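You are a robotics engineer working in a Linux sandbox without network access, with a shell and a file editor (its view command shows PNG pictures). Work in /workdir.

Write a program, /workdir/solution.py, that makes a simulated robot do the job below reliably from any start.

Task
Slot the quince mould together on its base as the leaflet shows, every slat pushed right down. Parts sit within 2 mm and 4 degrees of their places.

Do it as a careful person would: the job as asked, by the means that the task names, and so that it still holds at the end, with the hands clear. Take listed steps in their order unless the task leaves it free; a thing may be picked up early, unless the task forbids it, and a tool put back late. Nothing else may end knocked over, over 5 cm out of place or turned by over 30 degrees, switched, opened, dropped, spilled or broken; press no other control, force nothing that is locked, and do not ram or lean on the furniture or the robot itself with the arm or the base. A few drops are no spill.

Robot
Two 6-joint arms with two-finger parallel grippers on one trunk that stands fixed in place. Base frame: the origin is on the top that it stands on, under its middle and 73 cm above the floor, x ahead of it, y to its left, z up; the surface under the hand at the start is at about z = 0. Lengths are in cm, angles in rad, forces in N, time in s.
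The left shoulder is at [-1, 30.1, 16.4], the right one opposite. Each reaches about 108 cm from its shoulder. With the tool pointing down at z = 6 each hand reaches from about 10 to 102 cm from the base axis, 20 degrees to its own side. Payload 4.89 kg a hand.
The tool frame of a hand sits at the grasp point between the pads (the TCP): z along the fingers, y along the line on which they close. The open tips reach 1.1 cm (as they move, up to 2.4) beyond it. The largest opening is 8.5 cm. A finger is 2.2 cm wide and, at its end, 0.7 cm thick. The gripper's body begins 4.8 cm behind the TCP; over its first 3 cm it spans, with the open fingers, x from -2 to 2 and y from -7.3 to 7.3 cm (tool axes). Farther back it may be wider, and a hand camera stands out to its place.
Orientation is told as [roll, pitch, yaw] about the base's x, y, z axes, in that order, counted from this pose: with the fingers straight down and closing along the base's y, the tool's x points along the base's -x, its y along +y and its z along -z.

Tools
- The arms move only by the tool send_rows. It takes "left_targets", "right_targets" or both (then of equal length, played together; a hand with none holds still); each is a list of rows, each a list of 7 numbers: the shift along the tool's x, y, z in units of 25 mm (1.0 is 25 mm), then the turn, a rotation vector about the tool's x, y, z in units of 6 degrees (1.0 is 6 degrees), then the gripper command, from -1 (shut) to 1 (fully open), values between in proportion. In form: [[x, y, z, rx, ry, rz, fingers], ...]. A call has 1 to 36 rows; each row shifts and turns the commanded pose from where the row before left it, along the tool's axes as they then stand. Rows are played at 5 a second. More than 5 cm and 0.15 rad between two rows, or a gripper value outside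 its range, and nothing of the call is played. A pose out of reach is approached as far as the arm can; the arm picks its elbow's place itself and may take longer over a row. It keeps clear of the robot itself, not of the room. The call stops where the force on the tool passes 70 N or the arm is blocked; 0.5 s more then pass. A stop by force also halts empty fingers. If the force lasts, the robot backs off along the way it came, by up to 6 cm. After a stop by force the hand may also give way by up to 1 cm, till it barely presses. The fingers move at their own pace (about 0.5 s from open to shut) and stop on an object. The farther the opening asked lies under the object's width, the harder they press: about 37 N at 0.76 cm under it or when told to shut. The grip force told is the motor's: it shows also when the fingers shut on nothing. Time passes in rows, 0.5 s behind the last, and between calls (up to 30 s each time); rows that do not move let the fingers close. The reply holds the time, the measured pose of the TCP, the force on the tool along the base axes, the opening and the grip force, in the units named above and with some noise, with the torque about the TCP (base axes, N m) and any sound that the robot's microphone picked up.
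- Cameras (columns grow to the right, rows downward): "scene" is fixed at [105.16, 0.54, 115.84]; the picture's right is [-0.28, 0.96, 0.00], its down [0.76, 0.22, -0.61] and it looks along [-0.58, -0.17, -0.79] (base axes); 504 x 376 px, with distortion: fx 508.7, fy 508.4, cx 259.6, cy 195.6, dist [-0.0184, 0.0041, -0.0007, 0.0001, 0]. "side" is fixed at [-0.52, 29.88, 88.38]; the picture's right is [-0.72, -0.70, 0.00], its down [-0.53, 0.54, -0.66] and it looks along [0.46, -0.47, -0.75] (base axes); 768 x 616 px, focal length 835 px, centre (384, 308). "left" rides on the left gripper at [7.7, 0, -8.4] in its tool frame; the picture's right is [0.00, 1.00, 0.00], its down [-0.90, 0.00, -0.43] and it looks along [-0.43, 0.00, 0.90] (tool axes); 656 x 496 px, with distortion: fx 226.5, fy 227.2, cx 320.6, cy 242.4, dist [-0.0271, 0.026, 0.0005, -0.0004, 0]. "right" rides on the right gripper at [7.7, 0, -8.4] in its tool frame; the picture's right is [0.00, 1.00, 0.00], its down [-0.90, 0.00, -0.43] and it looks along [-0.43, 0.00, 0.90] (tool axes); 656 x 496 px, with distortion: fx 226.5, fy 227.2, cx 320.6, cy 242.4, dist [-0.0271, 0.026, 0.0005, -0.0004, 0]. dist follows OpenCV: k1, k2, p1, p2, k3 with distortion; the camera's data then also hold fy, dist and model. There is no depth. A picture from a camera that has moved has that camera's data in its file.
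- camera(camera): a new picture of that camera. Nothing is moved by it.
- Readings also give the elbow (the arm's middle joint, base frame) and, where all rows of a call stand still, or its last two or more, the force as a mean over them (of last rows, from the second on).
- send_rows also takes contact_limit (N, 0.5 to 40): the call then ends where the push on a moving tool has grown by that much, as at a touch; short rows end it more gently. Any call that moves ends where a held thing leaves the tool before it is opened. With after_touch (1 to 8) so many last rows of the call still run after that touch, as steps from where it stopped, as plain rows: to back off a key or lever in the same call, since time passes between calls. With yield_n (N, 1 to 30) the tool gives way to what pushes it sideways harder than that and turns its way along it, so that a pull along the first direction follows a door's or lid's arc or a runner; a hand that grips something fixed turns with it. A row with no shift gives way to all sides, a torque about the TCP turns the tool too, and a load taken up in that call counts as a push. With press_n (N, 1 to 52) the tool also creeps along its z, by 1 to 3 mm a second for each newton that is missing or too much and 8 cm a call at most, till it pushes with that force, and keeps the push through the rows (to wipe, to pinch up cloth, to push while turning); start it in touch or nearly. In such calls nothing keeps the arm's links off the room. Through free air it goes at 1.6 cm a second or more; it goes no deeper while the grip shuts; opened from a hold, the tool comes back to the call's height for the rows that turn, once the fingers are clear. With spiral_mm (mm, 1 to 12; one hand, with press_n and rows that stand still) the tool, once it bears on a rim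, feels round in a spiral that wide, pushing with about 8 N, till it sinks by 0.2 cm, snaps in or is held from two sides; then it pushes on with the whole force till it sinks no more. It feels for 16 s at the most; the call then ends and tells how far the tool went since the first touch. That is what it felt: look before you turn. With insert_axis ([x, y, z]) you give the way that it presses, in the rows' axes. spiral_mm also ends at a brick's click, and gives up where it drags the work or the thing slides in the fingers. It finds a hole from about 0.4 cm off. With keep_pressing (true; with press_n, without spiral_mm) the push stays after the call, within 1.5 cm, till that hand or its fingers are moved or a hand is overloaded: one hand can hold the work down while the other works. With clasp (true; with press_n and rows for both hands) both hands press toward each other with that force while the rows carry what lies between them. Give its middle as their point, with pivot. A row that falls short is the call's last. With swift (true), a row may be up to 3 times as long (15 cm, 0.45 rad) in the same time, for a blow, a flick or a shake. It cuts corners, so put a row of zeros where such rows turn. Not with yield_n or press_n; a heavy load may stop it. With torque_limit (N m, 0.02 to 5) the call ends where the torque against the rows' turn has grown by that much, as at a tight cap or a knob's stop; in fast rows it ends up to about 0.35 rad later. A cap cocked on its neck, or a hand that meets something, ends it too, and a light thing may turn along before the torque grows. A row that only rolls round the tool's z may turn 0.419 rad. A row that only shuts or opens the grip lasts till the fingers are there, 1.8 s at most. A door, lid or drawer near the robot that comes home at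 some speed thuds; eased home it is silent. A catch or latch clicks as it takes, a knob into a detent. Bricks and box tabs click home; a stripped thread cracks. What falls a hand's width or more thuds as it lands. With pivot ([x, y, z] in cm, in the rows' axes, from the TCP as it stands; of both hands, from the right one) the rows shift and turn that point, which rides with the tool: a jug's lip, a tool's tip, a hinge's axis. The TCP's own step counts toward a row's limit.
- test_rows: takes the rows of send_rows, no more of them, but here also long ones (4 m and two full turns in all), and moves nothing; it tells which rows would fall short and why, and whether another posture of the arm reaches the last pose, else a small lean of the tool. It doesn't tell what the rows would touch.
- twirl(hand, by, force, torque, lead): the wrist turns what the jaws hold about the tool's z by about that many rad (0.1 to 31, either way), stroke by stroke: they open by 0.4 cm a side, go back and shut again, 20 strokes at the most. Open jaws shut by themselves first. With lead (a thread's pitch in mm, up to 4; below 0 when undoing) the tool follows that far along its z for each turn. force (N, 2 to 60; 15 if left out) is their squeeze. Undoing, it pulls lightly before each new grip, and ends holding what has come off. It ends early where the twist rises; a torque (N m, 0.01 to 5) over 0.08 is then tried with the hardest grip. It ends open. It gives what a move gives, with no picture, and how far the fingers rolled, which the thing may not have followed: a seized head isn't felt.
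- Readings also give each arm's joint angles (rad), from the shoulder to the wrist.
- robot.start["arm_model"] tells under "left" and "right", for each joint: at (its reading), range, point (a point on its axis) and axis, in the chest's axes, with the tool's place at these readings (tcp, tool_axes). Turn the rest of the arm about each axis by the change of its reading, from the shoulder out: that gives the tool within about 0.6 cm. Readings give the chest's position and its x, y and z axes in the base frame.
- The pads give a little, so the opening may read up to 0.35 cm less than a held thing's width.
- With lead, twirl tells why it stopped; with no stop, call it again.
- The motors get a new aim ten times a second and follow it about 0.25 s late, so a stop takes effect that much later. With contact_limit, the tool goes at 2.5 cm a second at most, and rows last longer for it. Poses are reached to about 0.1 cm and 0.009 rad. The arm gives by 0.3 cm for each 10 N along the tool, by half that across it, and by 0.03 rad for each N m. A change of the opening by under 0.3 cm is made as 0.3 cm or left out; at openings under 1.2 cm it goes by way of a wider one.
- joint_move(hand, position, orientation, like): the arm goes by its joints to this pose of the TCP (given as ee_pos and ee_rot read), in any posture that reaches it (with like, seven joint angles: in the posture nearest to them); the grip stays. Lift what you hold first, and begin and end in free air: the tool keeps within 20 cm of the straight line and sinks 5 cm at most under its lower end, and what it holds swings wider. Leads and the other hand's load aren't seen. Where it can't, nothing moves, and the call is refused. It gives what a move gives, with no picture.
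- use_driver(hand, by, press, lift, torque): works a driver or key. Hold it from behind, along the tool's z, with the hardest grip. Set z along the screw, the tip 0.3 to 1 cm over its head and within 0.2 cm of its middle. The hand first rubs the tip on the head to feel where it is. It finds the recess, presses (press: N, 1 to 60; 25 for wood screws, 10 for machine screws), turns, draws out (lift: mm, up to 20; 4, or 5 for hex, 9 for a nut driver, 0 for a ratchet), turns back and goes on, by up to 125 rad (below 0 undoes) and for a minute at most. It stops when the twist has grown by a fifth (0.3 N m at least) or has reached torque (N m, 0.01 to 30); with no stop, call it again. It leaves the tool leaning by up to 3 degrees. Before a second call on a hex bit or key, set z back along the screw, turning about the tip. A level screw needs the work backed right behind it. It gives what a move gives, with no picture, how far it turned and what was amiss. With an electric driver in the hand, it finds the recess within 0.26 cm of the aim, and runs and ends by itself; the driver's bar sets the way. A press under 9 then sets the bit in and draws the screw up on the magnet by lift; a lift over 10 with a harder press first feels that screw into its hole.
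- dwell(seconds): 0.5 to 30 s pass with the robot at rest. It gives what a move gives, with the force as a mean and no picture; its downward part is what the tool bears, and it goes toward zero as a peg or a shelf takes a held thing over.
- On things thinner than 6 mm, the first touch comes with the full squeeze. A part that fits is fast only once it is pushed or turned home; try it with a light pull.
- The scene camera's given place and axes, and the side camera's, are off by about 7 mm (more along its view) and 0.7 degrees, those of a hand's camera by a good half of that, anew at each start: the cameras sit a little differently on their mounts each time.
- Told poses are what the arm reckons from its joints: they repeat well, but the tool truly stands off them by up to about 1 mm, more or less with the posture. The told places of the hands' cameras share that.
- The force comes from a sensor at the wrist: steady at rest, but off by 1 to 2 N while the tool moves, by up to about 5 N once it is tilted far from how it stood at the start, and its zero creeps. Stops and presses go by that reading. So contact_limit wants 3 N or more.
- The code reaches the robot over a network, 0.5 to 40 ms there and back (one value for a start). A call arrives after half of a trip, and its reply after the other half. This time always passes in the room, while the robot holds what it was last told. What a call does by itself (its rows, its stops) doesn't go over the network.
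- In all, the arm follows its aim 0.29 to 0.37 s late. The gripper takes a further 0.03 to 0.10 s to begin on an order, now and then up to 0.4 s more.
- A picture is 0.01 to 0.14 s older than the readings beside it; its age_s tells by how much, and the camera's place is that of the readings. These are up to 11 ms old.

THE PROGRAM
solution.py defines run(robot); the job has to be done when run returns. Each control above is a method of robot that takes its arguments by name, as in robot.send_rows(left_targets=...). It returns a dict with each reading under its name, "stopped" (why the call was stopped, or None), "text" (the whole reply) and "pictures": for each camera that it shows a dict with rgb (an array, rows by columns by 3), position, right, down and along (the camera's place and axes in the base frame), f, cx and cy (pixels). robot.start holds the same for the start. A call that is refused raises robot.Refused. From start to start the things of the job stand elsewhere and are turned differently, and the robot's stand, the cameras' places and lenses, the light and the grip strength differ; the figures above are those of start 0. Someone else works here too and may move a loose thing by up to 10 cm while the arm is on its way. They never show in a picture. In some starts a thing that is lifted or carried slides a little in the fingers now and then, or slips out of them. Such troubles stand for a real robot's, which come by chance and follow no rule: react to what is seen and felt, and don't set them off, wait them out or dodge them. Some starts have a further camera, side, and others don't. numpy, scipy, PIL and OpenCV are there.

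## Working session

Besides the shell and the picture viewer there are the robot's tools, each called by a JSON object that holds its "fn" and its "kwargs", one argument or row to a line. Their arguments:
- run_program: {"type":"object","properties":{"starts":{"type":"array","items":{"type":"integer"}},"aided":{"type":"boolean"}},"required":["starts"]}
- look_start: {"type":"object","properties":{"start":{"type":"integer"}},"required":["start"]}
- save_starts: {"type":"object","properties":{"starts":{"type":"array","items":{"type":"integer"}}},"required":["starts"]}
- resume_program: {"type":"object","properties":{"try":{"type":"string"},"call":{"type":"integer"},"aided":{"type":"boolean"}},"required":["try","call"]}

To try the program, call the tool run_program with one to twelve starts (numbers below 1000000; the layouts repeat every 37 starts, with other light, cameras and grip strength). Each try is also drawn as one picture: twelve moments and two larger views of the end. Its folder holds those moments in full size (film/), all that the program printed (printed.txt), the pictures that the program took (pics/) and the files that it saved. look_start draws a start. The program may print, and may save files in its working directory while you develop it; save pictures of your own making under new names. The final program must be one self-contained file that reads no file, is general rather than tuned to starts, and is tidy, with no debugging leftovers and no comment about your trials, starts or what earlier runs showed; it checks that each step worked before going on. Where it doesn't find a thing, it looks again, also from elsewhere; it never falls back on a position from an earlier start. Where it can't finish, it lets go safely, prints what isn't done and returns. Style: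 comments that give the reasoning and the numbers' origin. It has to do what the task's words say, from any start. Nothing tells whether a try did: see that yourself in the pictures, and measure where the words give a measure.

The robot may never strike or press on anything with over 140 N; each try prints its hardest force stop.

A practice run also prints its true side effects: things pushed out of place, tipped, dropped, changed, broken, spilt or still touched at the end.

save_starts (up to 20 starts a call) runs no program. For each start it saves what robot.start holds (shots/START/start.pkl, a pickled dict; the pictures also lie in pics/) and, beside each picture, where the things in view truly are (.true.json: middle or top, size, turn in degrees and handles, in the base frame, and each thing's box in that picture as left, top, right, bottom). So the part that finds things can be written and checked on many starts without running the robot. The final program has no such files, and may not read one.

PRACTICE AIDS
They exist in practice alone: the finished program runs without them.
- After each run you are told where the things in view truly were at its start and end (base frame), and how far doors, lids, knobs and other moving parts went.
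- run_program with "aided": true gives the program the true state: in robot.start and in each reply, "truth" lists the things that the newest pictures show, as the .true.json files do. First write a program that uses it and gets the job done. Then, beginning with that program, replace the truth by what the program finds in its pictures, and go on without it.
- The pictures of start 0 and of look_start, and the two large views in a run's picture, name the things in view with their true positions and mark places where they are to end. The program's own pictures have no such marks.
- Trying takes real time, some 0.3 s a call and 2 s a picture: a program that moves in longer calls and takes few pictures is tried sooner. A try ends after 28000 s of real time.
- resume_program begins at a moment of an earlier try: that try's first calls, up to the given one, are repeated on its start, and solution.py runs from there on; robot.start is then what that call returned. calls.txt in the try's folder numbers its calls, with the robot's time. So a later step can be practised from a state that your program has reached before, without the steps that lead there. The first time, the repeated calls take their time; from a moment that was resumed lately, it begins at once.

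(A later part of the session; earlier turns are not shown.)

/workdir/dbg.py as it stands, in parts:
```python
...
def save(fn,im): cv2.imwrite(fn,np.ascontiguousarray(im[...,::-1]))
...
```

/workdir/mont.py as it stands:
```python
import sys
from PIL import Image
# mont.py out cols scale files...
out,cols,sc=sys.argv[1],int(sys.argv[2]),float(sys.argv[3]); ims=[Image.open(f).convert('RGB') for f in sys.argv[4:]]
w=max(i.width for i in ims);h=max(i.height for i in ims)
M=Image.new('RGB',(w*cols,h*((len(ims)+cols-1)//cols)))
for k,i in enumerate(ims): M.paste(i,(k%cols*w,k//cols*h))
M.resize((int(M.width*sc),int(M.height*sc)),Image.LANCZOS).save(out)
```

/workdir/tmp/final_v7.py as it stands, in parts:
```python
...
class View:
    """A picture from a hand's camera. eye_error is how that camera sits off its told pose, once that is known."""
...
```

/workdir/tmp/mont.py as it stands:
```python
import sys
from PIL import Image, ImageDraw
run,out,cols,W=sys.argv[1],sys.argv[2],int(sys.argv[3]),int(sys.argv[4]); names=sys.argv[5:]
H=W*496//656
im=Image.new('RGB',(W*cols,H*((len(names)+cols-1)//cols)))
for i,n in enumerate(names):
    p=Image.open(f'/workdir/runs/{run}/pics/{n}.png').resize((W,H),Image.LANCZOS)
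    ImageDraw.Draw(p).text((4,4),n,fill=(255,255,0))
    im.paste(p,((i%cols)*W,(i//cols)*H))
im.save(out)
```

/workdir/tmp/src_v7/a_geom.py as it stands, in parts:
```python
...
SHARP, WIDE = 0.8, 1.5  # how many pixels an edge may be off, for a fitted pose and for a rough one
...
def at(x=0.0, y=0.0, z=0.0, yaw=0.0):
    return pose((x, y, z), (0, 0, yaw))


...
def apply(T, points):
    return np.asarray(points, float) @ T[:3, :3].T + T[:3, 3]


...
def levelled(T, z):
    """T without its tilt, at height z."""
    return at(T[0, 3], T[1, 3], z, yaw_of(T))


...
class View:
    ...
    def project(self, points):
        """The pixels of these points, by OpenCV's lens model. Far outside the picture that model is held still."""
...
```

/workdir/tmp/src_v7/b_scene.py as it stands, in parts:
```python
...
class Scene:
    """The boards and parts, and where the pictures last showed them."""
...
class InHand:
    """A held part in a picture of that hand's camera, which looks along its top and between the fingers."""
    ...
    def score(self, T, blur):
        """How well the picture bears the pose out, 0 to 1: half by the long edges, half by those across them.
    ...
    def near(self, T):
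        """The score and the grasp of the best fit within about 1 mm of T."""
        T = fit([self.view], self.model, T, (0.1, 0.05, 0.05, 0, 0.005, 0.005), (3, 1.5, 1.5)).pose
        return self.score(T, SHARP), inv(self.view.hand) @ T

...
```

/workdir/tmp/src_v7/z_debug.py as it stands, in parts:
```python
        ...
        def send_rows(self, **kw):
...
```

View /workdir/tmp/m97.png

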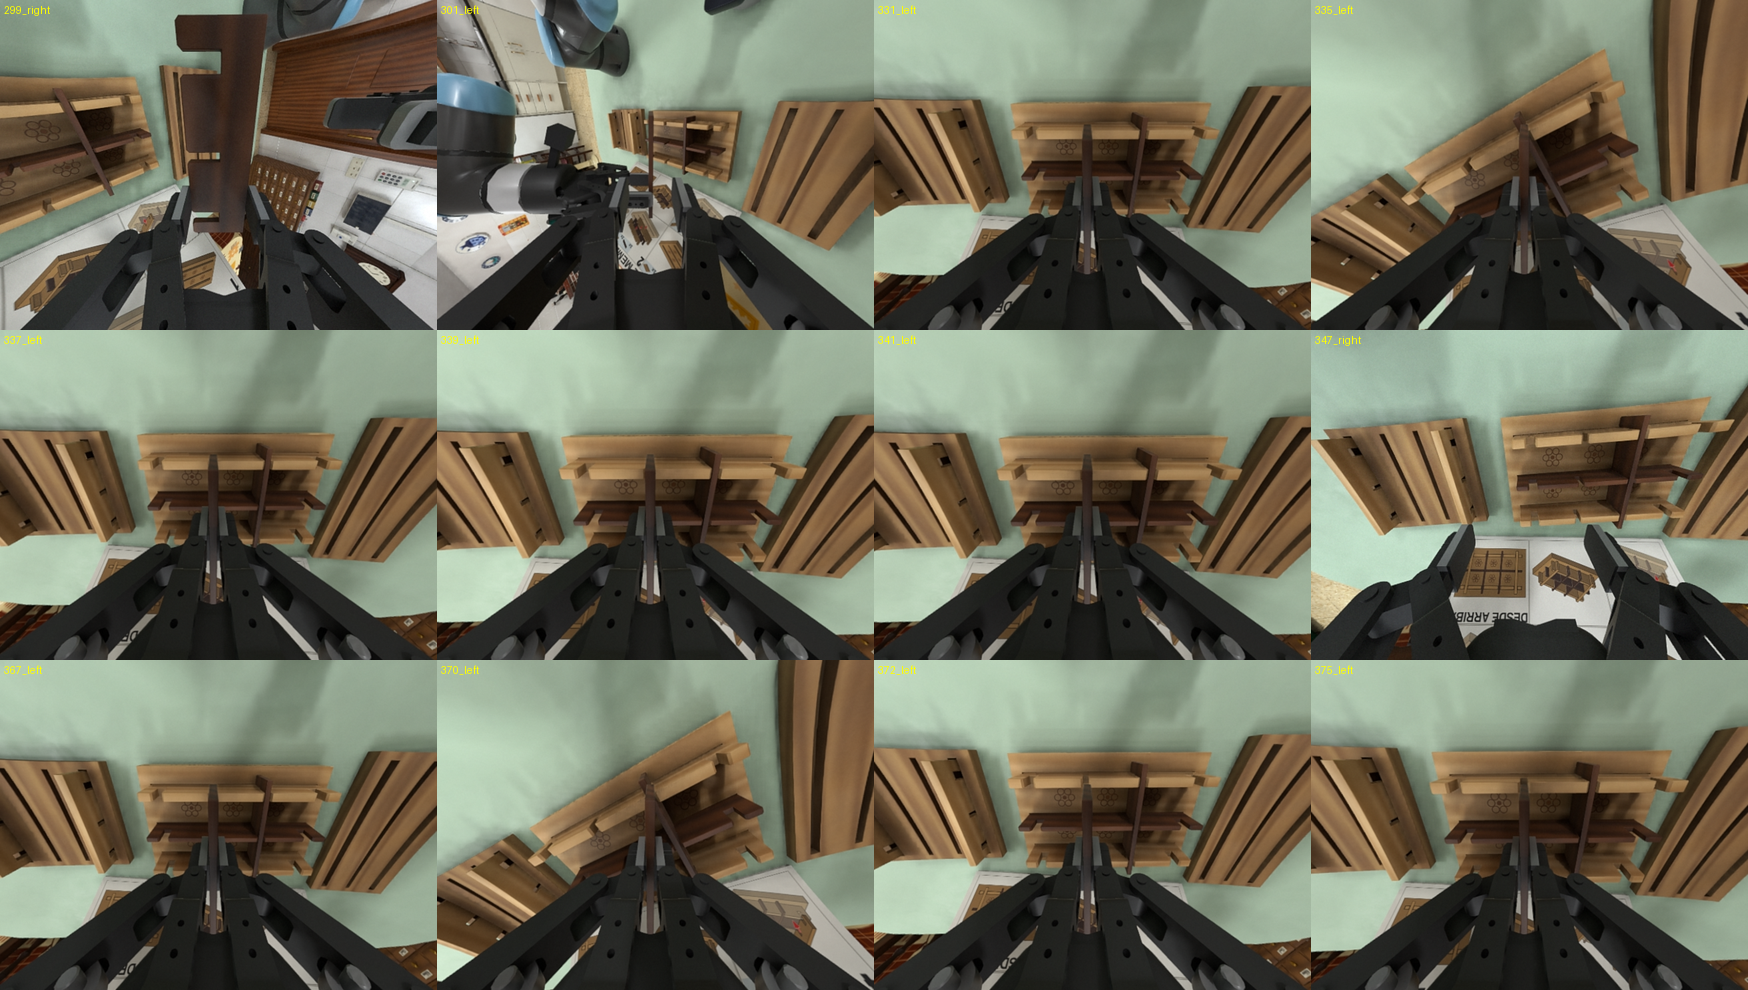

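```bash
cd /workdir && sed -n 240,345p solution.py && sed -n 700,757p solution.py && sed -n 905,945p solution.py && sed -n 1020,1044p solution.py
```

```text
class Part:
    """A rail or a slat. Its frame is in the middle of its top edge, x along it and z up."""

    def __init__(self, name, is_rail, thickness, holder, slot, place):
        self.name, self.is_rail, self.thickness, self.holder = name, is_rail, thickness, holder
        self.length, self.height = (23.0, 5.2) if is_rail else (15.0, 4.5)
        self.slot = at(y=slot * HOLDER_PITCH, z=HOLDER_FLOOR - HOLDER_TOP + self.height)  # in the holder's frame
        self.place = place  # in the base's frame
        # The usual grasp: deep, and on a slat 2.4 off its middle so that the fingers go between the rails.
        self.hold = at(0, 0, 0.7) if is_rail else at(-2.4, 0, 0.5)

        self.where = "holder"  # then "hand", "base", or "loose" if it is anywhere else
        self.grasp = None  # its pose in the hand's frame
        self.width = thickness  # what the fingers span in that grasp
        self.ready = True  # whether it can be set in from that grasp
        self.sure = False  # whether it is known to sit in the fingers as grasp says
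        self.score = 0.0  # how well that grasp fitted the picture when it was last known
        self.misses = 0  # failed tries to set it in or pass it on from that grasp
        self.lean = np.eye(4)  # how it stands off upright in its slot or groove
        self.seen = None  # its pose when it was last seen loose
        self.near = None  # where to begin the search for it
        self.slid = []  # each try to slide it: where it lay, whether from on top, and which way
        self.in_vain = []  # the hand's poses in the tries to pick it up that failed

        # The corners go clockwise round the face. A rail has its notches on top, a slat has them below.
        cuts = [-self.length / 2]
        for x, width in SLAT_PLACES if is_rail else RAIL_PLACES:
            cuts += [x - width / 2 - NOTCH_PLAY, x + width / 2 + NOTCH_PLAY]
        cuts.append(self.length / 2)
        corners = np.array([(x, 0, z) for a, b in zip(cuts[::2], cuts[1::2]) for x, z in (
            (a, -NOTCH_DEPTH), (a, -BEVEL), (a + BEVEL, 0), (b - BEVEL, 0), (b, -BEVEL), (b, -NOTCH_DEPTH))])
        corners[[0, -1], 2] = -self.height
        self.corners = corners if is_rail else corners * (-1, 1, -1) - (0, 0, self.height)
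        self.sides = list(zip(self.corners, np.roll(self.corners, -1, axis=0)))

    def lose(self, near):
        """Note that it is somewhere on the table, likely near this pose."""
        self.where, self.lean, self.seen, self.near = "loose", np.eye(4), None, near[:2, 3].copy()

    def within(self, T, seat, tolerance):
        """Whether at T it is upright and its top is that near to the seat, out to its last notches."""
        ends = np.array([[-1, 0, 0], [1, 0, 0]]) * (SLAT_PLACES if self.is_rail else RAIL_PLACES)[-1][0]
        off = apply(inv(facing(seat, yaw_of(T))) @ T, ends) - ends
        return T[2, 2] > 0.9 and (np.abs(off) < tolerance).all()

    def flat(self, T, ground=0.0):
        """The pose that is nearest to T of those in which it lies flat on ground of that height."""
        x, y, _ = apply(T, (0, 0, -self.height / 2))
        middle = at(x, y, ground + self.thickness / 2, yaw_of(T)) @ rolled(np.copysign(np.pi / 2, T[2, 1]))
        return middle @ at(z=self.height / 2)

    def box(self, T):
        return T @ at(z=-self.height / 2), np.array([self.length, self.thickness, self.height]) / 2

    def outline(self):
        """The edges round both faces, and for each the normals of the two sides from which it can be seen."""
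        edges, normals = [], []
        for a, b in self.sides:
            if norm(b - a) > 0.5:
                out = np.cross(b - a, (0, 1, 0)) / norm(b - a)
                # An edge within a notch shows only from its own face's side.
                outer = abs(a[2] - b[2]) > 3 or abs(a[2] + b[2] + self.height) > self.height - 0.01
                for face in np.array([(0, -1, 0), (0, 1, 0)]):
                    half = face * self.thickness / 2
                    edges.append(edge(a + half, b + half, out, ANY, step=0.45))
                    normals += [(face, out if outer else face)] * len(edges[-1])
        return np.vstack(edges), np.array(normals)

    def top_edges(self, eye):
        """The top's long edges, and those edges across the thickness that show from the point eye."""
        half = np.array([0, self.thickness / 2, 0])
        edges = [edge(a + s * half, b + s * half, s * half, ANY, trim=0.1)
                 for a, b in self.sides if a[2] == b[2] == 0 for s in (-1, 1)]
        face = self.corners[:, ::2].astype(np.float32)
        sight = (eye - self.corners)[:, ::2]
        sight /= norm(sight, axis=1, keepdims=True)
        taken = []
        for k in np.argsort(np.abs(self.corners[:, 2] + BEVEL)):
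            corner = self.corners[k]
            clear = all(cv2.pointPolygonTest(face, tuple(corner[::2] + d * sight[k]), False) < 0
                        for d in (0.05, 0.3, 0.6, 1.2, 2.0))
            # Edges less than 3 px or 0.014 rad apart blur into one, and the bevel's lower one is the stronger.
            if clear and corner[2] > -3 and all(norm(sight[k] - other) > 0.014 for other in taken):
                taken.append(sight[k])
                edges.append(edge(corner - half, corner + half, (1, 0, 0), ANY, step=0.12, trim=0.13))
        return np.vstack(edges)


class Board:
    """The base or a holder: a flat block with grooves. Its frame is in the middle of its top, x along them."""

    def __init__(self, name, half, top):
        self.name, self.half, self.top = name, half, top
        self.pose = None

    def box(self):
        """It goes on below the table's top, since nothing can slip under it."""
        return self.pose @ at(z=-self.top), np.array([*self.half, self.top])


# ------------------------------------------------------------------ pictures
def direction(d):
    """Which of 8 directions, 22.5 degrees apart, a line along d in a picture has."""
    return np.round(np.arctan2(d[..., 1], d[..., 0]) * 8 / np.pi).astype(int) % 8


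                self.spot(views, board, search=12)
            for part, T in self.standing_on(board):
                found = self.stands_at(views, part, board.pose @ T)
                part.lean = inv(board.pose @ T) @ found.pose if found.share > 0.4 else np.eye(4)


class InHand:
    """A held part in a picture of that hand's camera, which looks along its top and between the fingers."""

    def __init__(self, view, part):
        self.view, self.part = view, part
        end, side = part.length / 2, part.thickness / 2
        self.beyond = np.vstack([edge((s * (end + 0.2), y, 0), (s * (end + 1.2), y, 0), (0, y / side, 0), ANY)
                                 for s in (-1, 1) for y in (-side, side)])

    def in_sight(self, T, edges):
        """The edges that are not between the pads or behind the gripper's body, whose rim is at x = -2, z = 5.3."""
        points, to_hand = apply(T, edges[:, :3]), inv(self.view.hand)
        (x, _, z), eye = apply(to_hand, points).T, apply(to_hand, self.view.eye)
        clear = (z - eye[2]) * (-2 - eye[0]) < (x - eye[0]) * (5.3 - eye[2])
        return edges[self.view.frames(points) & clear & (np.abs(x) > 1.5)]

    def model(self, view, T):
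        return self.in_sight(T, self.part.top_edges(apply(inv(T), view.eye)))

    def score(self, T, blur):
        """How well the picture bears the pose out, 0 to 1: half by the long edges, half by those across them.

        An end that is out of sight counts as plain wood. At a true end, unlike at a shadow, the long edges stop.
        """
        edges = self.model(self.view, T)
        across = np.abs(edges[:, 4]) > 0.5
        found = self.view.support(moved(edges, T), blur) - PLAIN
        nearness = norm(apply(T, edges[:, :3]) - self.view.eye, axis=1) ** -2
        long = np.average(found[~across], weights=nearness[~across])
        both_ends = 2 * self.part.thickness // 0.12  # so many points of top_edges
        cross = found[across].sum() / max(across.sum(), both_ends)
        going_on = self.view.support(moved(self.in_sight(T, self.beyond), T), blur) - PLAIN
        return PLAIN + (long + cross - going_on.clip(0).sum() / len(self.beyond)) / 2

    def near(self, T):
        """The score and the grasp of the best fit within about 1 mm of T."""
        T = fit([self.view], self.model, T, (0.1, 0.05, 0.05, 0, 0.005, 0.005), (3, 1.5, 1.5)).pose
        return self.score(T, SHARP), inv(self.view.hand) @ T

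    def along(self, T):
        """The same for a part whose place along its length may be up to 3 cm off T. A step is about a pixel."""
        shifts = np.arange(-3, 3, 0.03)
        rough = np.array([self.score(T @ at(x), WIDE) for x in shifts])
        found = []
        for _ in range(4):
            x = shifts[rough.argmax()]
            rough[np.abs(shifts - x) < 0.15] = 0
            found.append(self.near(T @ at(x)))
        return max(found, key=lambda option: option[0])


# ------------------------------------------------------------------ finding a part that has fallen


# ------------------------------------------------------------------ ways to take up a loose part
# A grasp is the part's pose in the hand's frame. Roll counts quarter turns round the part, from its top edge.
# Ready means that the part can be set in from that grasp.
Hold = namedtuple("Hold", "grasp width roll ready cost")


def holds(part):
    """All grasps to choose from: by the faces from either long edge, and by the long edges from either face.

    The pads sit between the notches. The cost grows for a shallow or slanting grip, and by about
    1 for each time that the part must change hands before it can be set in.
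    """
    usual = -part.hold[0, 3]
    places = (0, -6.2, 6.2, -7.3, 7.3) if part.is_rail else (usual, -usual, 3.6, -3.6)
    found = []
    for x, roll, pitch in product(places, (0, 1, -1, 2), (0, 0.3, -0.3, 0.7, -0.7)):
        if roll % 2:  # The tips' lowest corners go past the part, or stop just short of what it lies on.
            width, across = part.height, part.thickness
            depths = across + np.array([1.3, 0.6, 0.1, -0.05, -0.2]) - FINGER * abs(np.sin(pitch))
        else:
            width, across = part.thickness, part.height
            depths = part.hold[2, 3] + TIP - np.array([0, 0.7, 1.4])
        ready = roll == 0 and abs(x) == usual and abs(pitch) < 0.5
        if x * pitch < 0 and abs(pitch) > 0.5:
            continue  # Leaning that far over the part, it would leave no room for the other hand.
        if ready:
            cost = 0.4 * (x != usual)
        else:
            cost = 1 if roll % 2 and x != 0 else 2.5
            cost += 0.4 * (not part.is_rail and x > 0) + 0.03 * abs(x) + (x * pitch < 0) * 3 / max(abs(x), 1)
        for depth in depths:
            hand = at(x, 0, -part.height / 2) @ rolled(roll * np.pi / 2) @ at(z=across / 2 - depth)
            hand = hand @ pitched(pitch) @ at(z=tip_reach(width))
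            found.append(Hold(inv(hand), width, roll, ready, cost + 1.5 * abs(pitch) + 0.4 * (depths[0] - depth)))
    return found


def free_holds(part, T, obstacles):
    """The grasps of the part at T that come from within 50 degrees of above and touch nothing else.


def meetings(part, giver_sign):
    """Ways to pass the held part on: cost, its pose, and the taker's hold with the part's pose as that counts it.

    The hands meet in a V, each leaning to its own arm's side, one on the part's faces and one on its edges.
    """
    found = []
    for hold, ends, swing in product(holds(part), (np.eye(4), at(yaw=np.pi)), (0, 0.3, -0.3)):
        giver, taker = inv(part.grasp), ends @ inv(hold.grasp)
        if hold.width == part.width or abs(taker[0, 2]) > 0.5:
            continue
        up, left = giver[:3, 2] + taker[:3, 2], giver_sign * (giver[:3, 2] - taker[:3, 2])
        T = np.eye(4)
        T[:3, :3] = [axis / norm(axis) for axis in (np.cross(left, up), left, up)]
        T = at(*MEETING, swing) @ T @ at(z=part.height / 2)
        turned = sum(abs(yaw_of(T @ hand)) for hand in (giver, taker))
        found.append((hold.cost + 0.2 * turned, T, hold, T @ ends))
    # The taker comes in opened by 3 and the giver leaves opened by 2.
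    hand = carried(inv(part.grasp), whole_hand(part.width + 2))
    takers = np.array([inv(T) @ Q @ inv(hold.grasp) for _, T, hold, Q in found])
    free = clearance(takers, whole_hand(found[0][2].width + 3), hand) > 0.5
    return [way for way, ok in zip(found, free) if ok]
```

```bash
cd /workdir && ls src tmp | head -120; cat build.py
```

```text
src:
a_geom.py
b_scene.py
c_find.py
d_arm.py
e_task.py
z_debug.py

tmp:
a.png
b.png
b_scene_grid.py
b_scene_half.py
bench.py
bench_base.pkl
bench_base.txt
bench_t1.pkl
bench_t2.pkl
bench_t2.txt
c.png
c1.py
chk.py
d.png
devsol.py
ed.py
eq.py
exp_reach.py
f1.py
f2.py
f3.py
f4.py
final_keep.py
final_v7.py
g1.py
g10.py
g2.py
g3.py
g3.txt
g4.py
g5.py
g6.py
g7.pkl
g7.py
g8.py
g9.py
m1.py
m88.png
m88b.png
m97.png
meas.py
mont.py
p1.py
p2.py
p3.py
putdown.py
r1.py
r79.py
s1.py
s2.py
seq.py
sp.py
src_v1
src_v2
src_v3
src_v5
src_v6
src_v7
sub.py
t1.py
t2.py
t3.py
t4.py
t5.py
t6.py
t7.py
t8.py
tab.py
v1.py
v2.py
v3.py
v4.py
import sys,glob,re
final=len(sys.argv)>1 and sys.argv[1]=='final'
s=''.join(open(f).read() for f in sorted(glob.glob('/workdir/src/[a-z]_*.py')) if not(final and 'z_debug' in f))
if final: s=''.join(l for l in s.splitlines(True) if not l.rstrip().endswith('# DBG'))
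else: open('/workdir/tmp/devsol.py','w').write(s)
if len(sys.argv)>1 and sys.argv[1]=='drop': s+='\nDROPS = lambda rng: %s\nSEED = %r\n'%(sys.argv[2],sys.argv[3] if len(sys.argv)>3 else '')
if len(sys.argv)>4 and sys.argv[1]=='drop': s+='ROWS = %s\n'%sys.argv[4]
if len(sys.argv)>1 and sys.argv[1]=='move': s+='\nMOVES = lambda rng: %s\nSEED = %r\n'%(sys.argv[2],sys.argv[3] if len(sys.argv)>3 else '')
compile(s,'solution.py','exec'); open('/workdir/solution.py','w').write(s)
```

```bash
cd /workdir && sed -n 346,470p solution.py && sed -n 505,582p solution.py && cat src/z_debug.py
```

```text
class View:
    """A picture from a hand's camera. eye_error is how that camera sits off its told pose, once that is known."""

    def __init__(self, picture, eye_error, opening):
        self.rgb = picture["rgb"].astype(np.float32)
        self.told = np.eye(4)
        axes = np.stack([picture["right"], picture["down"], picture["along"]], 1)
        self.told[:3, :3] = Rotation.from_matrix(axes).as_matrix()
        self.told[:3, 3] = picture["position"]
        self.calibrated = eye_error is not None
        self.camera = self.told @ eye_error if self.calibrated else self.told
        self.eye = self.camera[:3, 3]
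        self.hand = self.told @ inv(MOUNT)
        self.focal = np.array([picture["f"], picture.get("fy", picture["f"])])
        self.centre = np.array([picture["cx"], picture["cy"]])
        self.dist = np.array(picture.get("dist", np.zeros(5)), float)
        self.boxes = carried(self.hand, gripper(opening))  # what is in the camera's way
        self.maps = {}

    def project(self, points):
        """The pixels of these points, by OpenCV's lens model. Far outside the picture that model is held still."""
        q = (points - self.eye) @ self.camera[:3, :3]
        depth = np.maximum(q[..., 2], 1e-3)
        x, y = q[..., 0] / depth, q[..., 1] / depth
        r = x * x + y * y
        k1, k2, p1, p2, k3 = self.dist
        gain = np.polyval([k3, k2, k1, 1], np.minimum(r, 4))
        bent = np.stack([x * gain + 2 * p1 * x * y + p2 * (r + 2 * x * x),
                         y * gain + p1 * (r + 2 * y * y) + 2 * p2 * x * y], -1)
        return np.clip(bent * self.focal + self.centre, -1e4, 1e4)

    def rays(self, uv):
        """The unit directions, in the base frame, in which these pixels look."""
        if len(uv) == 0:
            return np.zeros((0, 3))
        flat = cv2.undistortPoints((uv - self.centre)[:, None] / self.focal, np.eye(3), self.dist)[:, 0]
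        rays = np.c_[flat, np.ones(len(flat))] @ self.camera[:3, :3].T
        return rays / norm(rays, axis=1, keepdims=True)

    def frames(self, points):
        """Which points fall within the picture."""
        uv = self.project(points)
        return ((uv > 2) & (uv < np.array(self.rgb.shape[1::-1]) - 3)).all(1)

    def sees(self, points, boxes=(), margin=0.1):
        """Which of them are not hidden by the hand or the boxes either. A point may lie on a box's near side."""
        distance = norm(points - self.eye, axis=1)
        free = free_path(self.eye, (points - self.eye) / distance[:, None], self.boxes + list(boxes), margin)
        return self.frames(points) & (distance < free + 0.4 + 2 * margin)

    def sample(self, uv, image):
        uv = uv.astype(np.float32)
        return cv2.remap(image, uv[..., 0], uv[..., 1], cv2.INTER_LINEAR, borderMode=cv2.BORDER_REPLICATE)

    def find_edges(self, edges, reach):
        """Search across each edge point, reach pixels either way: the pixels, the way across, and which are found.

        Contrast counts as a share of the brightness, so light and shade are alike. The grain of the
        picture stays under 0.025 a pixel. Of two edges that are equally strong, the nearer one wins.
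        """
        uv = self.project(edges[:, :3])
        along = self.project(edges[:, :3] + 0.01 * edges[:, 3:6]) - uv
        along /= norm(along, axis=1, keepdims=True) + 1e-12
        across = np.stack([-along[:, 1], along[:, 0]], 1)
        outward = self.project(edges[:, :3] + 0.01 * edges[:, 6:9]) - uv
        across *= np.sign(np.sum(across * outward, 1, keepdims=True))
        step, pad = 0.25, 8
        s = step * np.arange(-round(reach / step) - pad, round(reach / step) + pad + 1)
        line = uv[:, None] + s[:, None] * across[:, None]
        colour = sum(self.sample(line + k * along[:, None], self.rgb) for k in (-0.8, 0, 0.8)) / 3
        slope = gaussian_filter1d(colour, 0.6 / step, axis=1, order=1) / step
        bend = gaussian_filter1d(colour.mean(2), 0.6 / step, axis=1, order=2) / step ** 2
        change = norm(slope, axis=2) / np.sqrt(3)
        greener = np.maximum(2 * (slope[..., 1] - slope[..., 0]), 0.5 * change)
        strength = np.choose(edges[:, 9:].astype(int), [change, -slope.mean(2), bend, greener])
        strength = strength / (colour.mean(2) + 25)
        a, b, c = strength[:, pad - 1:-pad - 1], strength[:, pad:-pad], strength[:, pad + 1:-pad + 1]
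        peaks = np.where((b >= a) & (b > c), b, 0) * (1 - 0.5 * (s[pad:-pad] / reach) ** 2)
        pick = np.arange(len(uv)), peaks.argmax(1)
        a, b, c = a[pick], b[pick], c[pick]
        found = (peaks[pick] > 0) & (b > 0.025)
        offset = s[pick[1] + pad] + step * np.where(found, (a - c) / (2 * (a - 2 * b + c) - 1e-9), 0)
        return uv + offset[:, None] * across, across, found

    def edge_maps(self, blur):
        """For each of 8 directions, how close every pixel is to an edge that runs that way (0 to 1)."""
        if blur not in self.maps:
            smooth = cv2.GaussianBlur(self.rgb, (0, 0), 0.8)
            gy, gx = np.gradient(smooth, axis=(0, 1))
            tensor = ((gx + 1j * gy) ** 2).mean(2)
            strength = (np.sqrt(np.abs(tensor)) / (smooth.mean(2) + 25)).astype(np.float32)
            normal = np.angle(tensor) / 2
            v, u = np.indices(strength.shape, np.float32)
            # Only an edge's crest is kept, and all clear edges count alike.
            crest = np.clip((strength - 0.01) / 0.025, 0, 1)
            for s in (-1, 1):
                beside = cv2.remap(strength, u + s * np.cos(normal), v + s * np.sin(normal), cv2.INTER_LINEAR)
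                crest *= strength >= beside
            lines = [crest * (np.abs(wrap(normal - np.pi / 2 - k * np.pi / 8, np.pi)) < 0.33) for k in range(8)]
            # The blur leaves a thin line 1 / (2.5 * blur) of its height.
            maps = [cv2.GaussianBlur(m, (0, 0), blur) * blur * 2.5 for m in lines]
            self.maps[blur] = np.minimum(1, maps).astype(np.float16)
        return self.maps[blur]

    def cells(self, points, along):
        """Where edges at these points (arrays of any shape) fall in the edge maps, and whether inside them."""
        uv = self.project(points)
        k = direction(self.project(points + 0.05 * along) - uv)
        pixel = np.round(uv).astype(int)
        nearest = np.clip(pixel, 0, np.array(self.rgb.shape[1::-1]) - 1)
        return k, nearest, (nearest == pixel).all(-1)

    def support(self, edges, blur):
        """How well the picture bears out these edges, which lie within it."""
        k, pixel, _ = self.cells(edges[:, :3], edges[:, 3:6])
        return self.edge_maps(blur)[k, pixel[:, 1], pixel[:, 0]].astype(float)

    def redness(self):
        """Log of red over green: paper has about 0.13, and wood over 0.28.

        It is counted from the green cloth, the least red thing in view, so that a colour cast drops out.
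        """
        smooth = cv2.GaussianBlur(self.rgb, (0, 0), 1) + 8
        ratio = np.log(smooth[..., 0] / smooth[..., 1])
        return ratio - np.percentile(ratio, 8)

Fit = namedtuple("Fit", "pose share count")


def fit(views, model, start, spread, reaches=(6, 3, 1.5, 1.5)):
    """The pose near start that lays a thing's edges on those in the pictures.

    model(view, pose) gives the edges in sight; spread is how far each of the six coordinates may be
    expected to be off; reaches are the search widths of the rounds, in pixels. Also told: how many edge
    points were found within 0.8 px, and their share. The share is the lower of that of the lengthwise and
    of the other edges, since a model that is shifted along the grooves still fits all lengthwise ones.
    """
    spread = np.maximum(np.asarray(spread, float), 1e-5)
    x = np.zeros(6)

    def placed(x):
        return start @ pose(x[:3], x[3:])

    def miss(x):
        return np.concatenate([np.sum((view.project(apply(placed(x), edges[:, :3])) - target) * across, 1)
                               for view, edges, target, across, _ in matches])

    for reach in reaches:
        sighted = [(view, model(view, placed(x))) for view in views]
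        matches = [(view, edges, *view.find_edges(moved(edges, placed(x)), reach))
                   for view, edges in sighted if len(edges) >= 15]
        if not matches:
            return Fit(start, 0.0, 0)
        found = np.concatenate([match[4] for match in matches])
        for _ in range(4):  # Gauss-Newton steps, in which points that miss by much count little
            r = miss(x)
            J = np.stack([(miss(x + 1e-4 * e) - r) / 1e-4 for e in np.eye(6)], 1)
            w = found / (1 + (r / (0.25 * reach)) ** 2)
            x = x - np.linalg.solve(J.T @ (J * w[:, None]) + np.diag(spread ** -2.0),
                                    J.T @ (w * r) + x / spread ** 2)
    good = found & (np.abs(miss(x)) < 0.8)
    lengthwise = np.concatenate([np.abs(match[1][:, 3]) > 0.7 for match in matches])
    share = min((good[kind].sum() + 2 * good.mean()) / (kind.sum() + 2) for kind in (lengthwise, ~lengthwise))
    return Fit(placed(x), share, int(good.sum()))


# ------------------------------------------------------------------ what is known of the table
class Scene:
    """The boards and parts, and where the pictures last showed them."""

    def __init__(self):
        self.base = Board("base", (13.0, 8.5), BASE_TOP)
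        self.rail_holder = Board("rail holder", (12.7, 7.2), HOLDER_TOP)
        self.slat_holder = Board("slat holder", (8.7, 9.6), HOLDER_TOP)
        self.boards = [self.base, self.rail_holder, self.slat_holder]
        # In the leaflet's order: the rails, the two thin slats, the two end slats.
        # The holders have the thick parts in their outer slots, as the mould will.
        self.rails = [Part(name, True, RAIL_PLACES[k][1], self.rail_holder, k - 1,
                           at(0, RAIL_PLACES[k][0], MOULD_HEIGHT))
                      for name, k in (("middle rail", 1), ("first side rail", 0), ("second side rail", 2))]
        self.slats = [Part(name, False, SLAT_PLACES[k][1], self.slat_holder, 1.5 - k,
                           at(SLAT_PLACES[k][0], 0, MOULD_HEIGHT, np.pi / 2))
                      for name, k in (("first thin slat", 1), ("second thin slat", 2),
                                      ("first end slat", 0), ("second end slat", 3))]
        self.parts = self.rails + self.slats
        self.leaflet = []  # a box round it, once it has been seen

    def standing_on(self, board):
        """The parts that stand in the board, with their poses in its frame."""
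        if board is self.base:
            return [(p, p.place) for p in self.parts if p.where == "base"]
        return [(p, p.slot) for p in self.parts if p.where == "holder" and p.holder is board]

    def grooves(self, board):
        """The rim of each groove or slot in the board, with the part that goes there."""
        if board is self.base:
            homes = [(p, p.place) for p in self.rails]
        else:
            homes = [(p, p.slot) for p in self.parts if p.holder is board]
        return {p: rectangle(T[1, 3], p.length / 2 + PLAY, p.thickness / 2 + PLAY, DARKER, inward=True)
                for p, T in homes}

    def todo(self):

import pickle, random
np.set_printoptions(precision=3, suppress=True, linewidth=200)
SHOTS = []
LOG = []
STATES = []
def log(*a): LOG.append(" ".join(str(x) for x in a))
def fmt(T):
    return "(%.2f %.2f %.2f | %.1f %.1f %.1f)" % (*T[:3, 3], *np.degrees(Rotation.from_matrix(T[:3, :3]).as_euler("xyz")))
def shot(arm, picture):
    p = {k: v for k, v in picture.items() if k != "rgb"}
    p["png"] = cv2.imencode(".png", picture["rgb"])[1]
    SHOTS.append((arm.side, p, arm.eye_error, float(arm.read("grip_width")), arm.reply["clock"]))
    return len(SHOTS) - 1
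def state(job, part, views):
    sc = job.scene
    STATES.append(dict(boards=[b.pose for b in sc.boards], where=[p.where for p in sc.parts], seen=[p.seen for p in sc.parts], lean=[p.lean for p in sc.parts], shot=views[0].no, n=len(views), part=sc.parts.index(part)))
def dump():
    pickle.dump(SHOTS, open("shots.pkl", "wb")); pickle.dump(STATES, open("states.pkl", "wb")); open("log.txt", "w").write("\n".join(LOG) + "\n")
def note(arm):
    for k, v in arm.reply.items():
        if k not in ("truth", "pictures", "text", "stopped", "clock") and not k.startswith(("left_", "right_", "chest", "stopped", "head")) and "joints allow" not in k:
            log("NOTE", arm.reply["clock"], k[:60], str(v)[:110])
    if arm.reply["stopped"] and "as was asked" not in arm.reply["stopped"]: log("STOP", arm.reply["clock"], arm.reply["stopped"][:110])
def truth(arm, reply):
    if "truth" in reply:
        t = reply["truth"]; t = t["things"] if isinstance(t, dict) else t
        log("T", len(SHOTS), arm.reply["clock"], "hand", fmt(arm.measured()), [(q["name"], q["centre"], q.get("yaw"), q.get("tilt")) for q in t if "spinner" not in q["name"]])

# practice only: MOVES(rng) gives the numbers of the steps before which a board seems to have moved (my belief is shifted)
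MOVES = None
_step = Job.step
def step(self):
    if MOVES is not None:
        if not hasattr(self, "n"):
            self.n = 0; self.rng = random.Random(str(self.left.robot.start["left_ee_pos"]) + SEED); self.plan = MOVES(self.rng)
        if self.n in self.plan and self.left.eye_error is not None:
            todo = [p for p in self.scene.parts if p.where != "base"]
            board = self.base if not todo or todo[0].where == "hand" else todo[0].holder
            a, d = self.rng.uniform(0, 7), self.rng.uniform(1, 10)
            board.pose = at(d * np.cos(a), d * np.sin(a)) @ board.pose @ at(yaw=self.rng.uniform(-0.3, 0.3))
            log("DELIBERATE MOVE", board.name, round(d, 1), round(a, 1))
        self.n += 1
    return _step(self)
Job.step = step

# deliberate drops, for practice only: DROPS(rng) gives the numbers of the carries on which the fingers open
DROPS = None
ROWS = (4, 11)
_run = run
def run(robot):
    if DROPS is None: return _run(robot)
    rng = random.Random(str(robot.start["left_ee_pos"]) + str(robot.start["right_ee_pos"]) + SEED)
    plan = DROPS(rng); count = [0]; armed = [False]
    real = robot.send_rows
    class R:
        def __getattr__(self, k): return getattr(robot, k)
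        def send_rows(self, **kw):
            key = [k for k in kw if k.endswith("_targets")][0]; rows = kw[key]
            if not armed[0]: return real(**kw)
            armed[0] = False
            n = min(rng.randint(*ROWS), len(rows) + 1)
            log("DELIBERATE DROP at row", n, "of", len(rows))
            if n > len(rows): rows = rows + [[0] * 6 + [-1]] * 3; n += 2
            real(**{key: rows[:n - 1] + [r[:6] + [-0.55] for r in (rows + [[0] * 7] * 3)[n - 1:n + 2]]})
            r = dict(real(**{key: [[0] * 6 + [-1]] * 2})); r["stopped"] = "deliberate"
            return r
    travel = Arm.travel
    def hooked(self, goal, z=CARRY_Z, **how):
        import sys
        if self.held is not None and sys._getframe(1).f_code.co_name == "approach" and self.held not in carried:
            carried.append(self.held)
            armed[0] = len(carried) - 1 in plan
        return travel(self, goal, z, **how)
    carried = []
    Arm.travel = hooked
    _run(R())
```

```bash
cd /workdir && cat > tmp/q97.py <<'E'
import sys, json; sys.path.insert(0,'/workdir/tmp')
import numpy as np
from PIL import Image
from final_v7 import *
def load(run,n,opening=0.6,err=None):
    p=json.load(open(f'/workdir/runs/{run}/pics/{n}.json')); p['rgb']=np.array(Image.open(f'/workdir/runs/{run}/pics/{n}.png').convert('RGB'))
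    return View(p,err,opening)
def fmt(T):
    return "(%.2f %.2f %.2f | %.1f %.1f %.1f)" % (*T[:3, 3], *np.degrees(Rotation.from_matrix(T[:3, :3]).as_euler("xyz")))
if __name__=='__main__':
    for n in '291_right 299_right 301_left 331_left 335_left 337_left 339_left 341_left 367_left 370_left 372_left 375_left 404_left 410_left 439_left 444_left 591_left 597_left'.split():
        v=load('043_start97',n); print(n,fmt(v.hand))
E
python3 tmp/q97.py; python3 tmp/mont.py 043_start97 tmp/m97.png 2 820 299_right 301_left 335_left 591_left
```

```text
291_right (42.12 -32.83 8.10 | -0.3 0.1 -1.3)
299_right (31.63 -1.39 26.33 | 44.9 -0.3 -0.1)
301_left (25.56 7.61 32.54 | -44.9 -0.1 0.0)
331_left (29.24 -12.02 14.95 | 0.0 -0.1 4.2)
335_left (29.15 -7.80 11.22 | 0.3 0.2 -24.0)
337_left (29.14 -11.95 15.17 | 0.0 0.1 4.2)
339_left (29.19 -11.92 12.09 | -0.0 0.1 4.2)
341_left (29.06 -11.94 12.17 | -0.0 0.1 4.2)
367_left (29.07 -12.00 15.03 | 0.5 0.4 4.8)
370_left (29.08 -7.69 11.20 | 0.3 0.4 -23.9)
372_left (30.60 -11.82 15.10 | 0.4 0.4 4.2)
375_left (30.76 -11.91 12.09 | 0.4 0.4 4.2)
404_left (30.46 -8.30 11.30 | 0.1 -0.2 -24.2)
410_left (28.93 -12.02 12.21 | 0.2 -0.1 4.6)
439_left (29.05 -7.65 11.29 | 0.1 -0.2 -23.9)
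444_left (29.09 -12.02 12.22 | 0.2 0.2 4.1)
591_left (33.88 -9.80 11.43 | -0.2 0.2 -24.5)
597_left (33.89 -11.64 12.32 | -0.2 0.3 4.4)
```

View /workdir/tmp/m97.png

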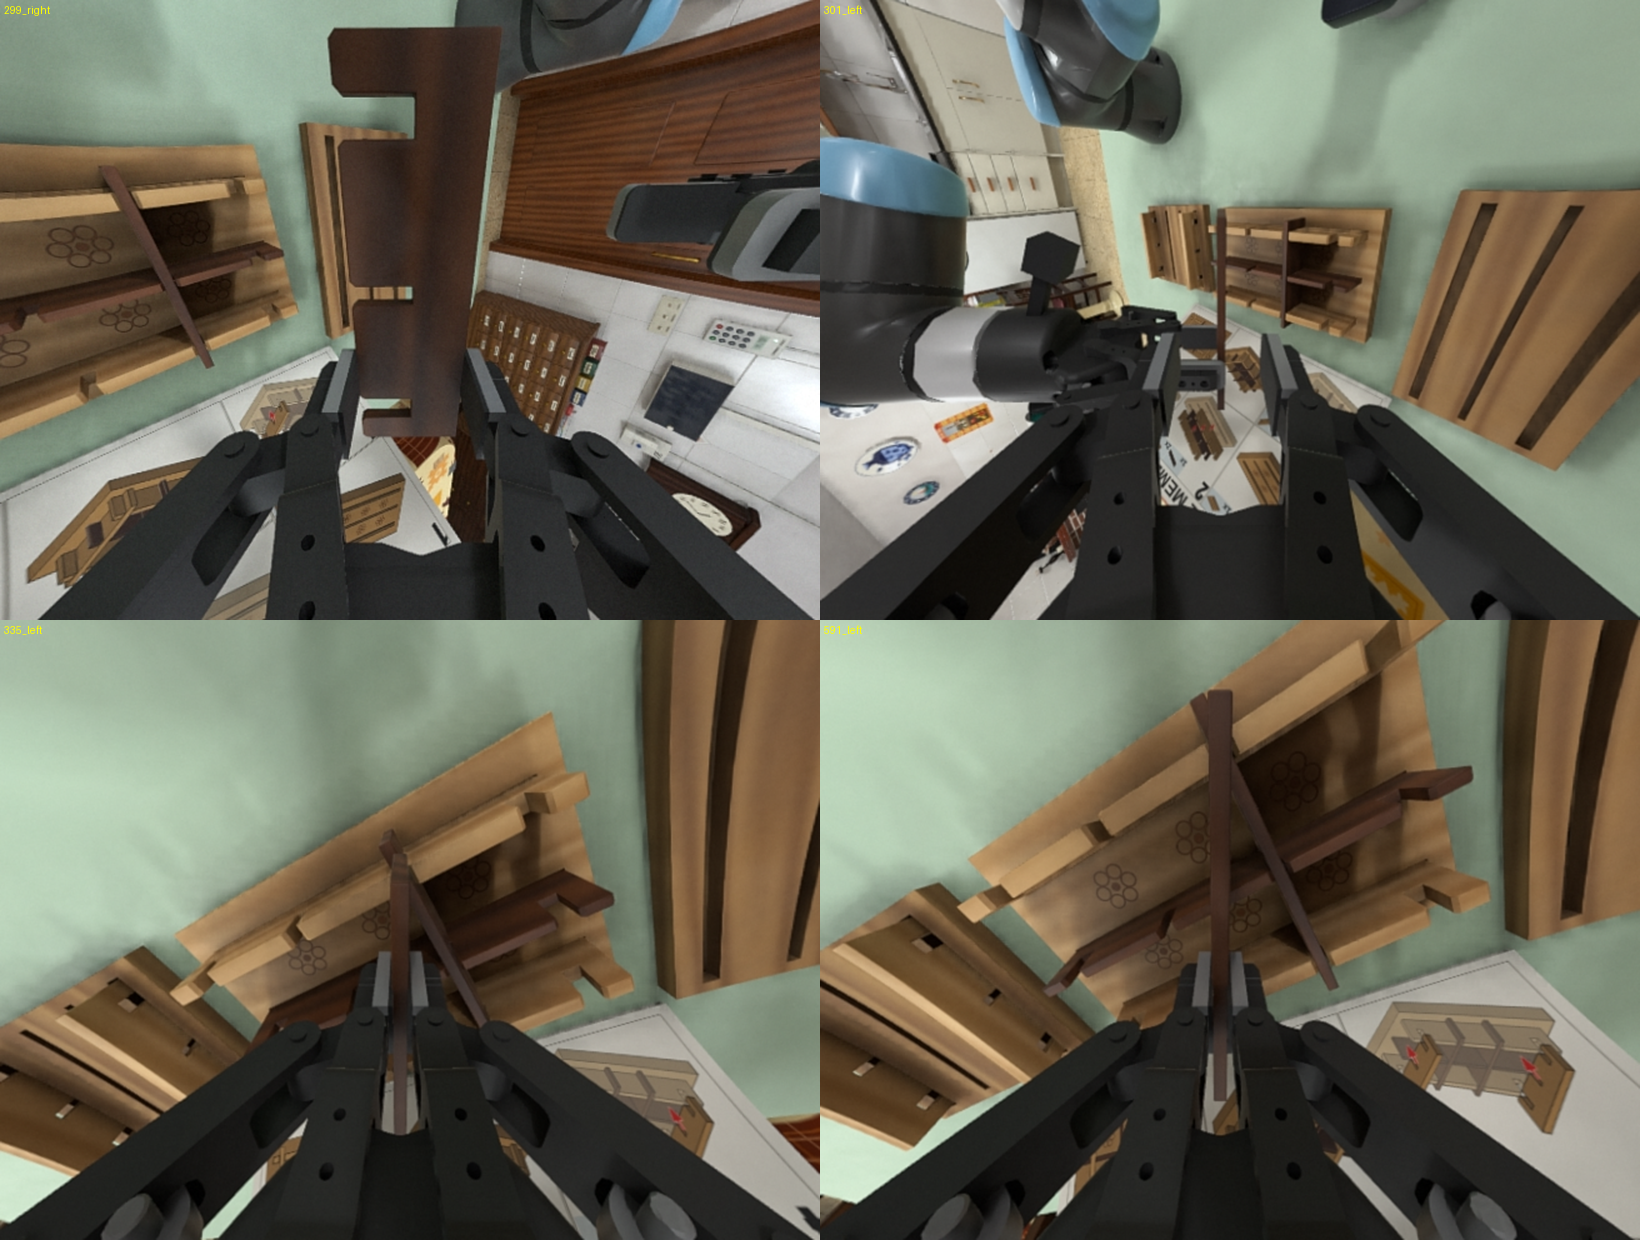

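```bash
cd /workdir && cat > tmp/q97b.py <<'E'
from q97 import *
import cv2
sc=Scene(); part=sc.slats[1]
tiles=[]
for n in ['335_left','370_left','404_left','439_left']:
    v=load('043_start97',n)
    T=levelled(v.hand@at(2.4,0,0.4),11.6)
    ih=InHand(v,part)
    xs=np.arange(-3,3,0.03); r=np.array([ih.score(T@at(x),WIDE) for x in xs])
    out=[]
    for _ in range(5):
        x=xs[r.argmax()]; s0=r.max(); r[np.abs(xs-x)<0.15]=0
        s,g=ih.near(T@at(x)); out.append('%.2f:%.2f->%.2f (%.2f)'%(2.4+x,s0,g[0,3],s))
    print(n,out)
    im=np.array(Image.open(f'/workdir/runs/043_start97/pics/{n}.png').convert('RGB'))
    x0,y0,k=290,150,8
    c=cv2.resize(im[y0:y0+110,x0:x0+60],None,fx=k,fy=k,interpolation=cv2.INTER_CUBIC)
    c=np.clip(c*1.6,0,255).astype(np.uint8)
    for dx,col in ((0,(255,255,0)),(0.5,(0,255,255))):
        P=apply(T@at(dx),np.array([[-7.5,.5,0],[-7.5,.5,-4.3]]))
        for u,w in v.project(P): cv2.line(c,(int((u-x0+.5)*k),int((w-y0+.5)*k)),(int((u-x0+.5)*k)+40,int((w-y0+.5)*k)),col,1)
    tiles.append(c)
Image.fromarray(np.hstack(tiles)).save('/workdir/tmp/a.png')
E
cd tmp && python3 q97b.py
```

```text
335_left ['0.84:0.49->0.83 (0.45)', '1.44:0.49->1.47 (0.41)', '2.01:0.48->2.03 (0.44)', '2.31:0.48->2.34 (0.46)', '1.83:0.46->1.85 (0.42)']
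370_left ['0.87:0.55->0.86 (0.48)', '2.07:0.50->2.02 (0.46)', '1.77:0.49->1.73 (0.42)', '1.47:0.48->1.47 (0.44)', '2.37:0.46->2.34 (0.44)']
404_left ['2.46:0.55->2.46 (0.54)', '1.92:0.51->1.92 (0.46)', '2.10:0.50->2.12 (0.43)', '0.12:0.47->0.13 (0.43)', '1.74:0.47->1.76 (0.44)']
439_left ['2.07:0.54->2.07 (0.49)', '2.43:0.54->2.39 (0.56)', '0.87:0.53->0.86 (0.44)', '1.47:0.50->1.46 (0.45)', '0.60:0.48->0.63 (0.40)']
```

View /workdir/tmp/a.png

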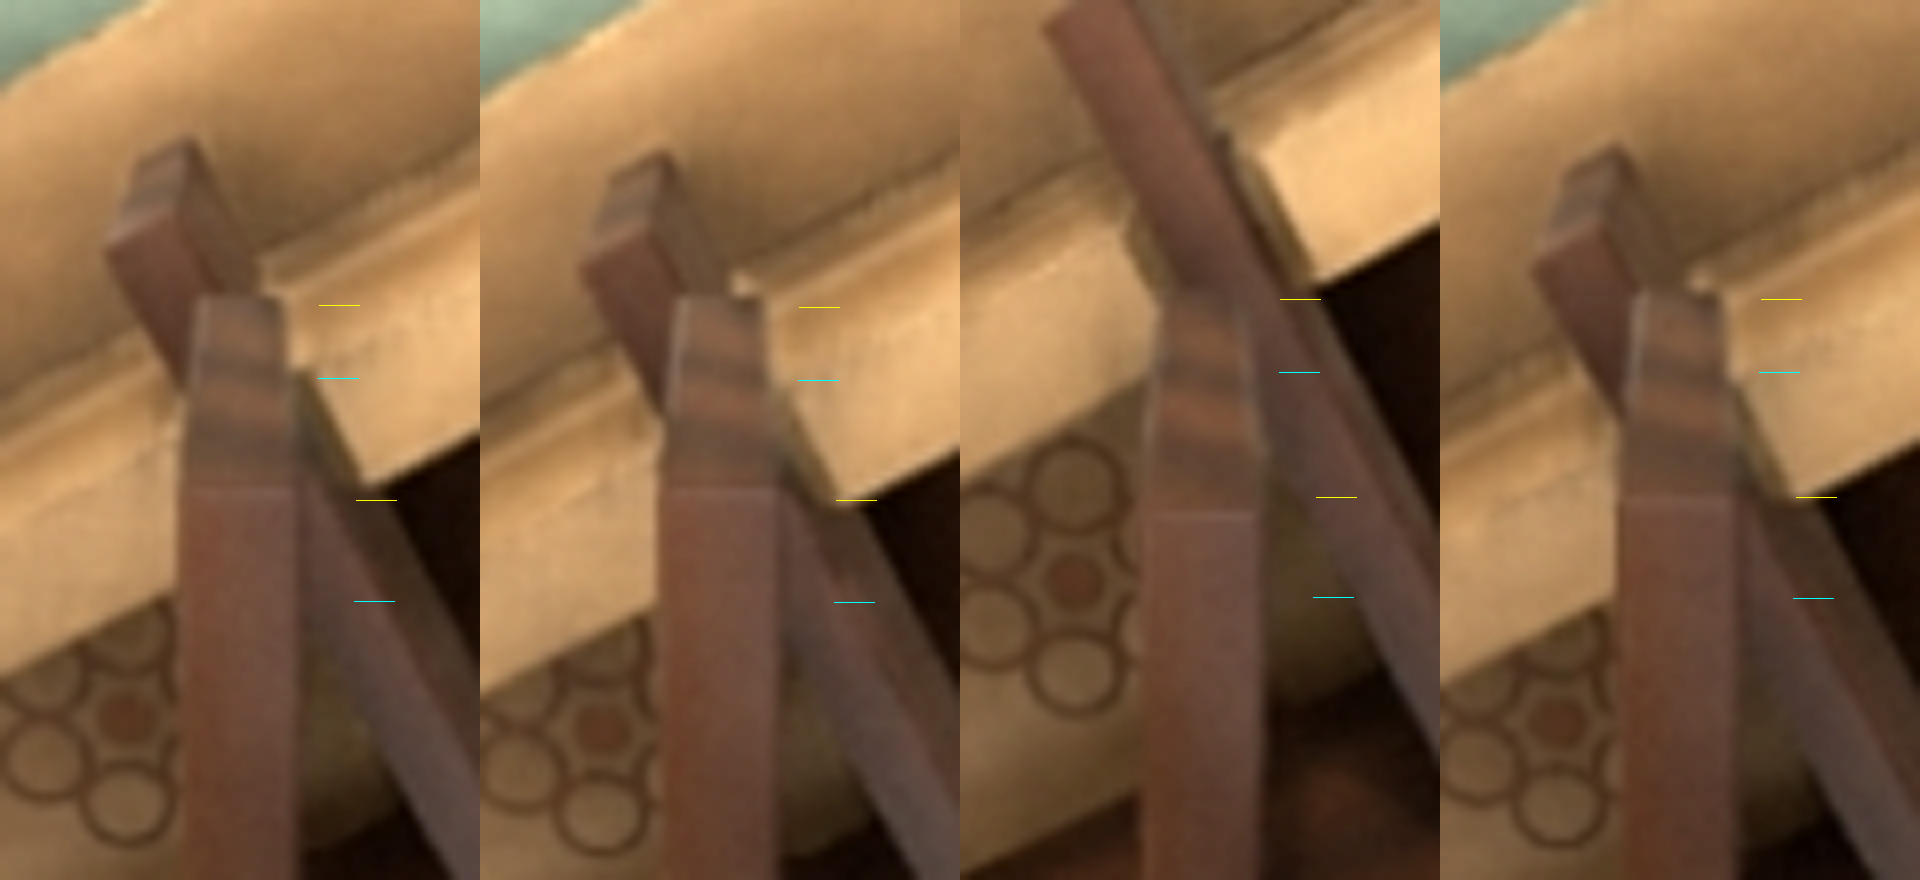

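```bash
cd /workdir && cat > solution.py <<'E'
import numpy as np
def run(robot):
    def show(r):
        c=robot.camera(camera="scene"); t=c["truth"]; t=t["things"] if isinstance(t,dict) else t
        print(r.get("clock"), r.get("left_ee_pos"), r.get("left_ee_rot"), r.get("left_wrist_force"), r.get("left_ft_torque"), r.get("left_grip_width"),
              [(q["centre"],q.get("yaw"),q.get("tilt")) for q in t if q["name"]=="thin slat" and q["centre"][1]<-9])
        return t
    t=show(robot.send_rows(left_targets=[[0]*6+[-1]]*3))
    for q in t: print(q)
    for k in range(14):
        d=2.7 if k==0 else 0.2
        r=robot.send_rows(left_targets=[[0,0,d/2.5/(9 if k==0 else 1),0,0,0,-1]]*(9 if k==0 else 1)+[[0]*6+[-1]]*3)
        show(r)
        if r["left_wrist_force"][2]>14: break
E
```

```text
(no output)
```

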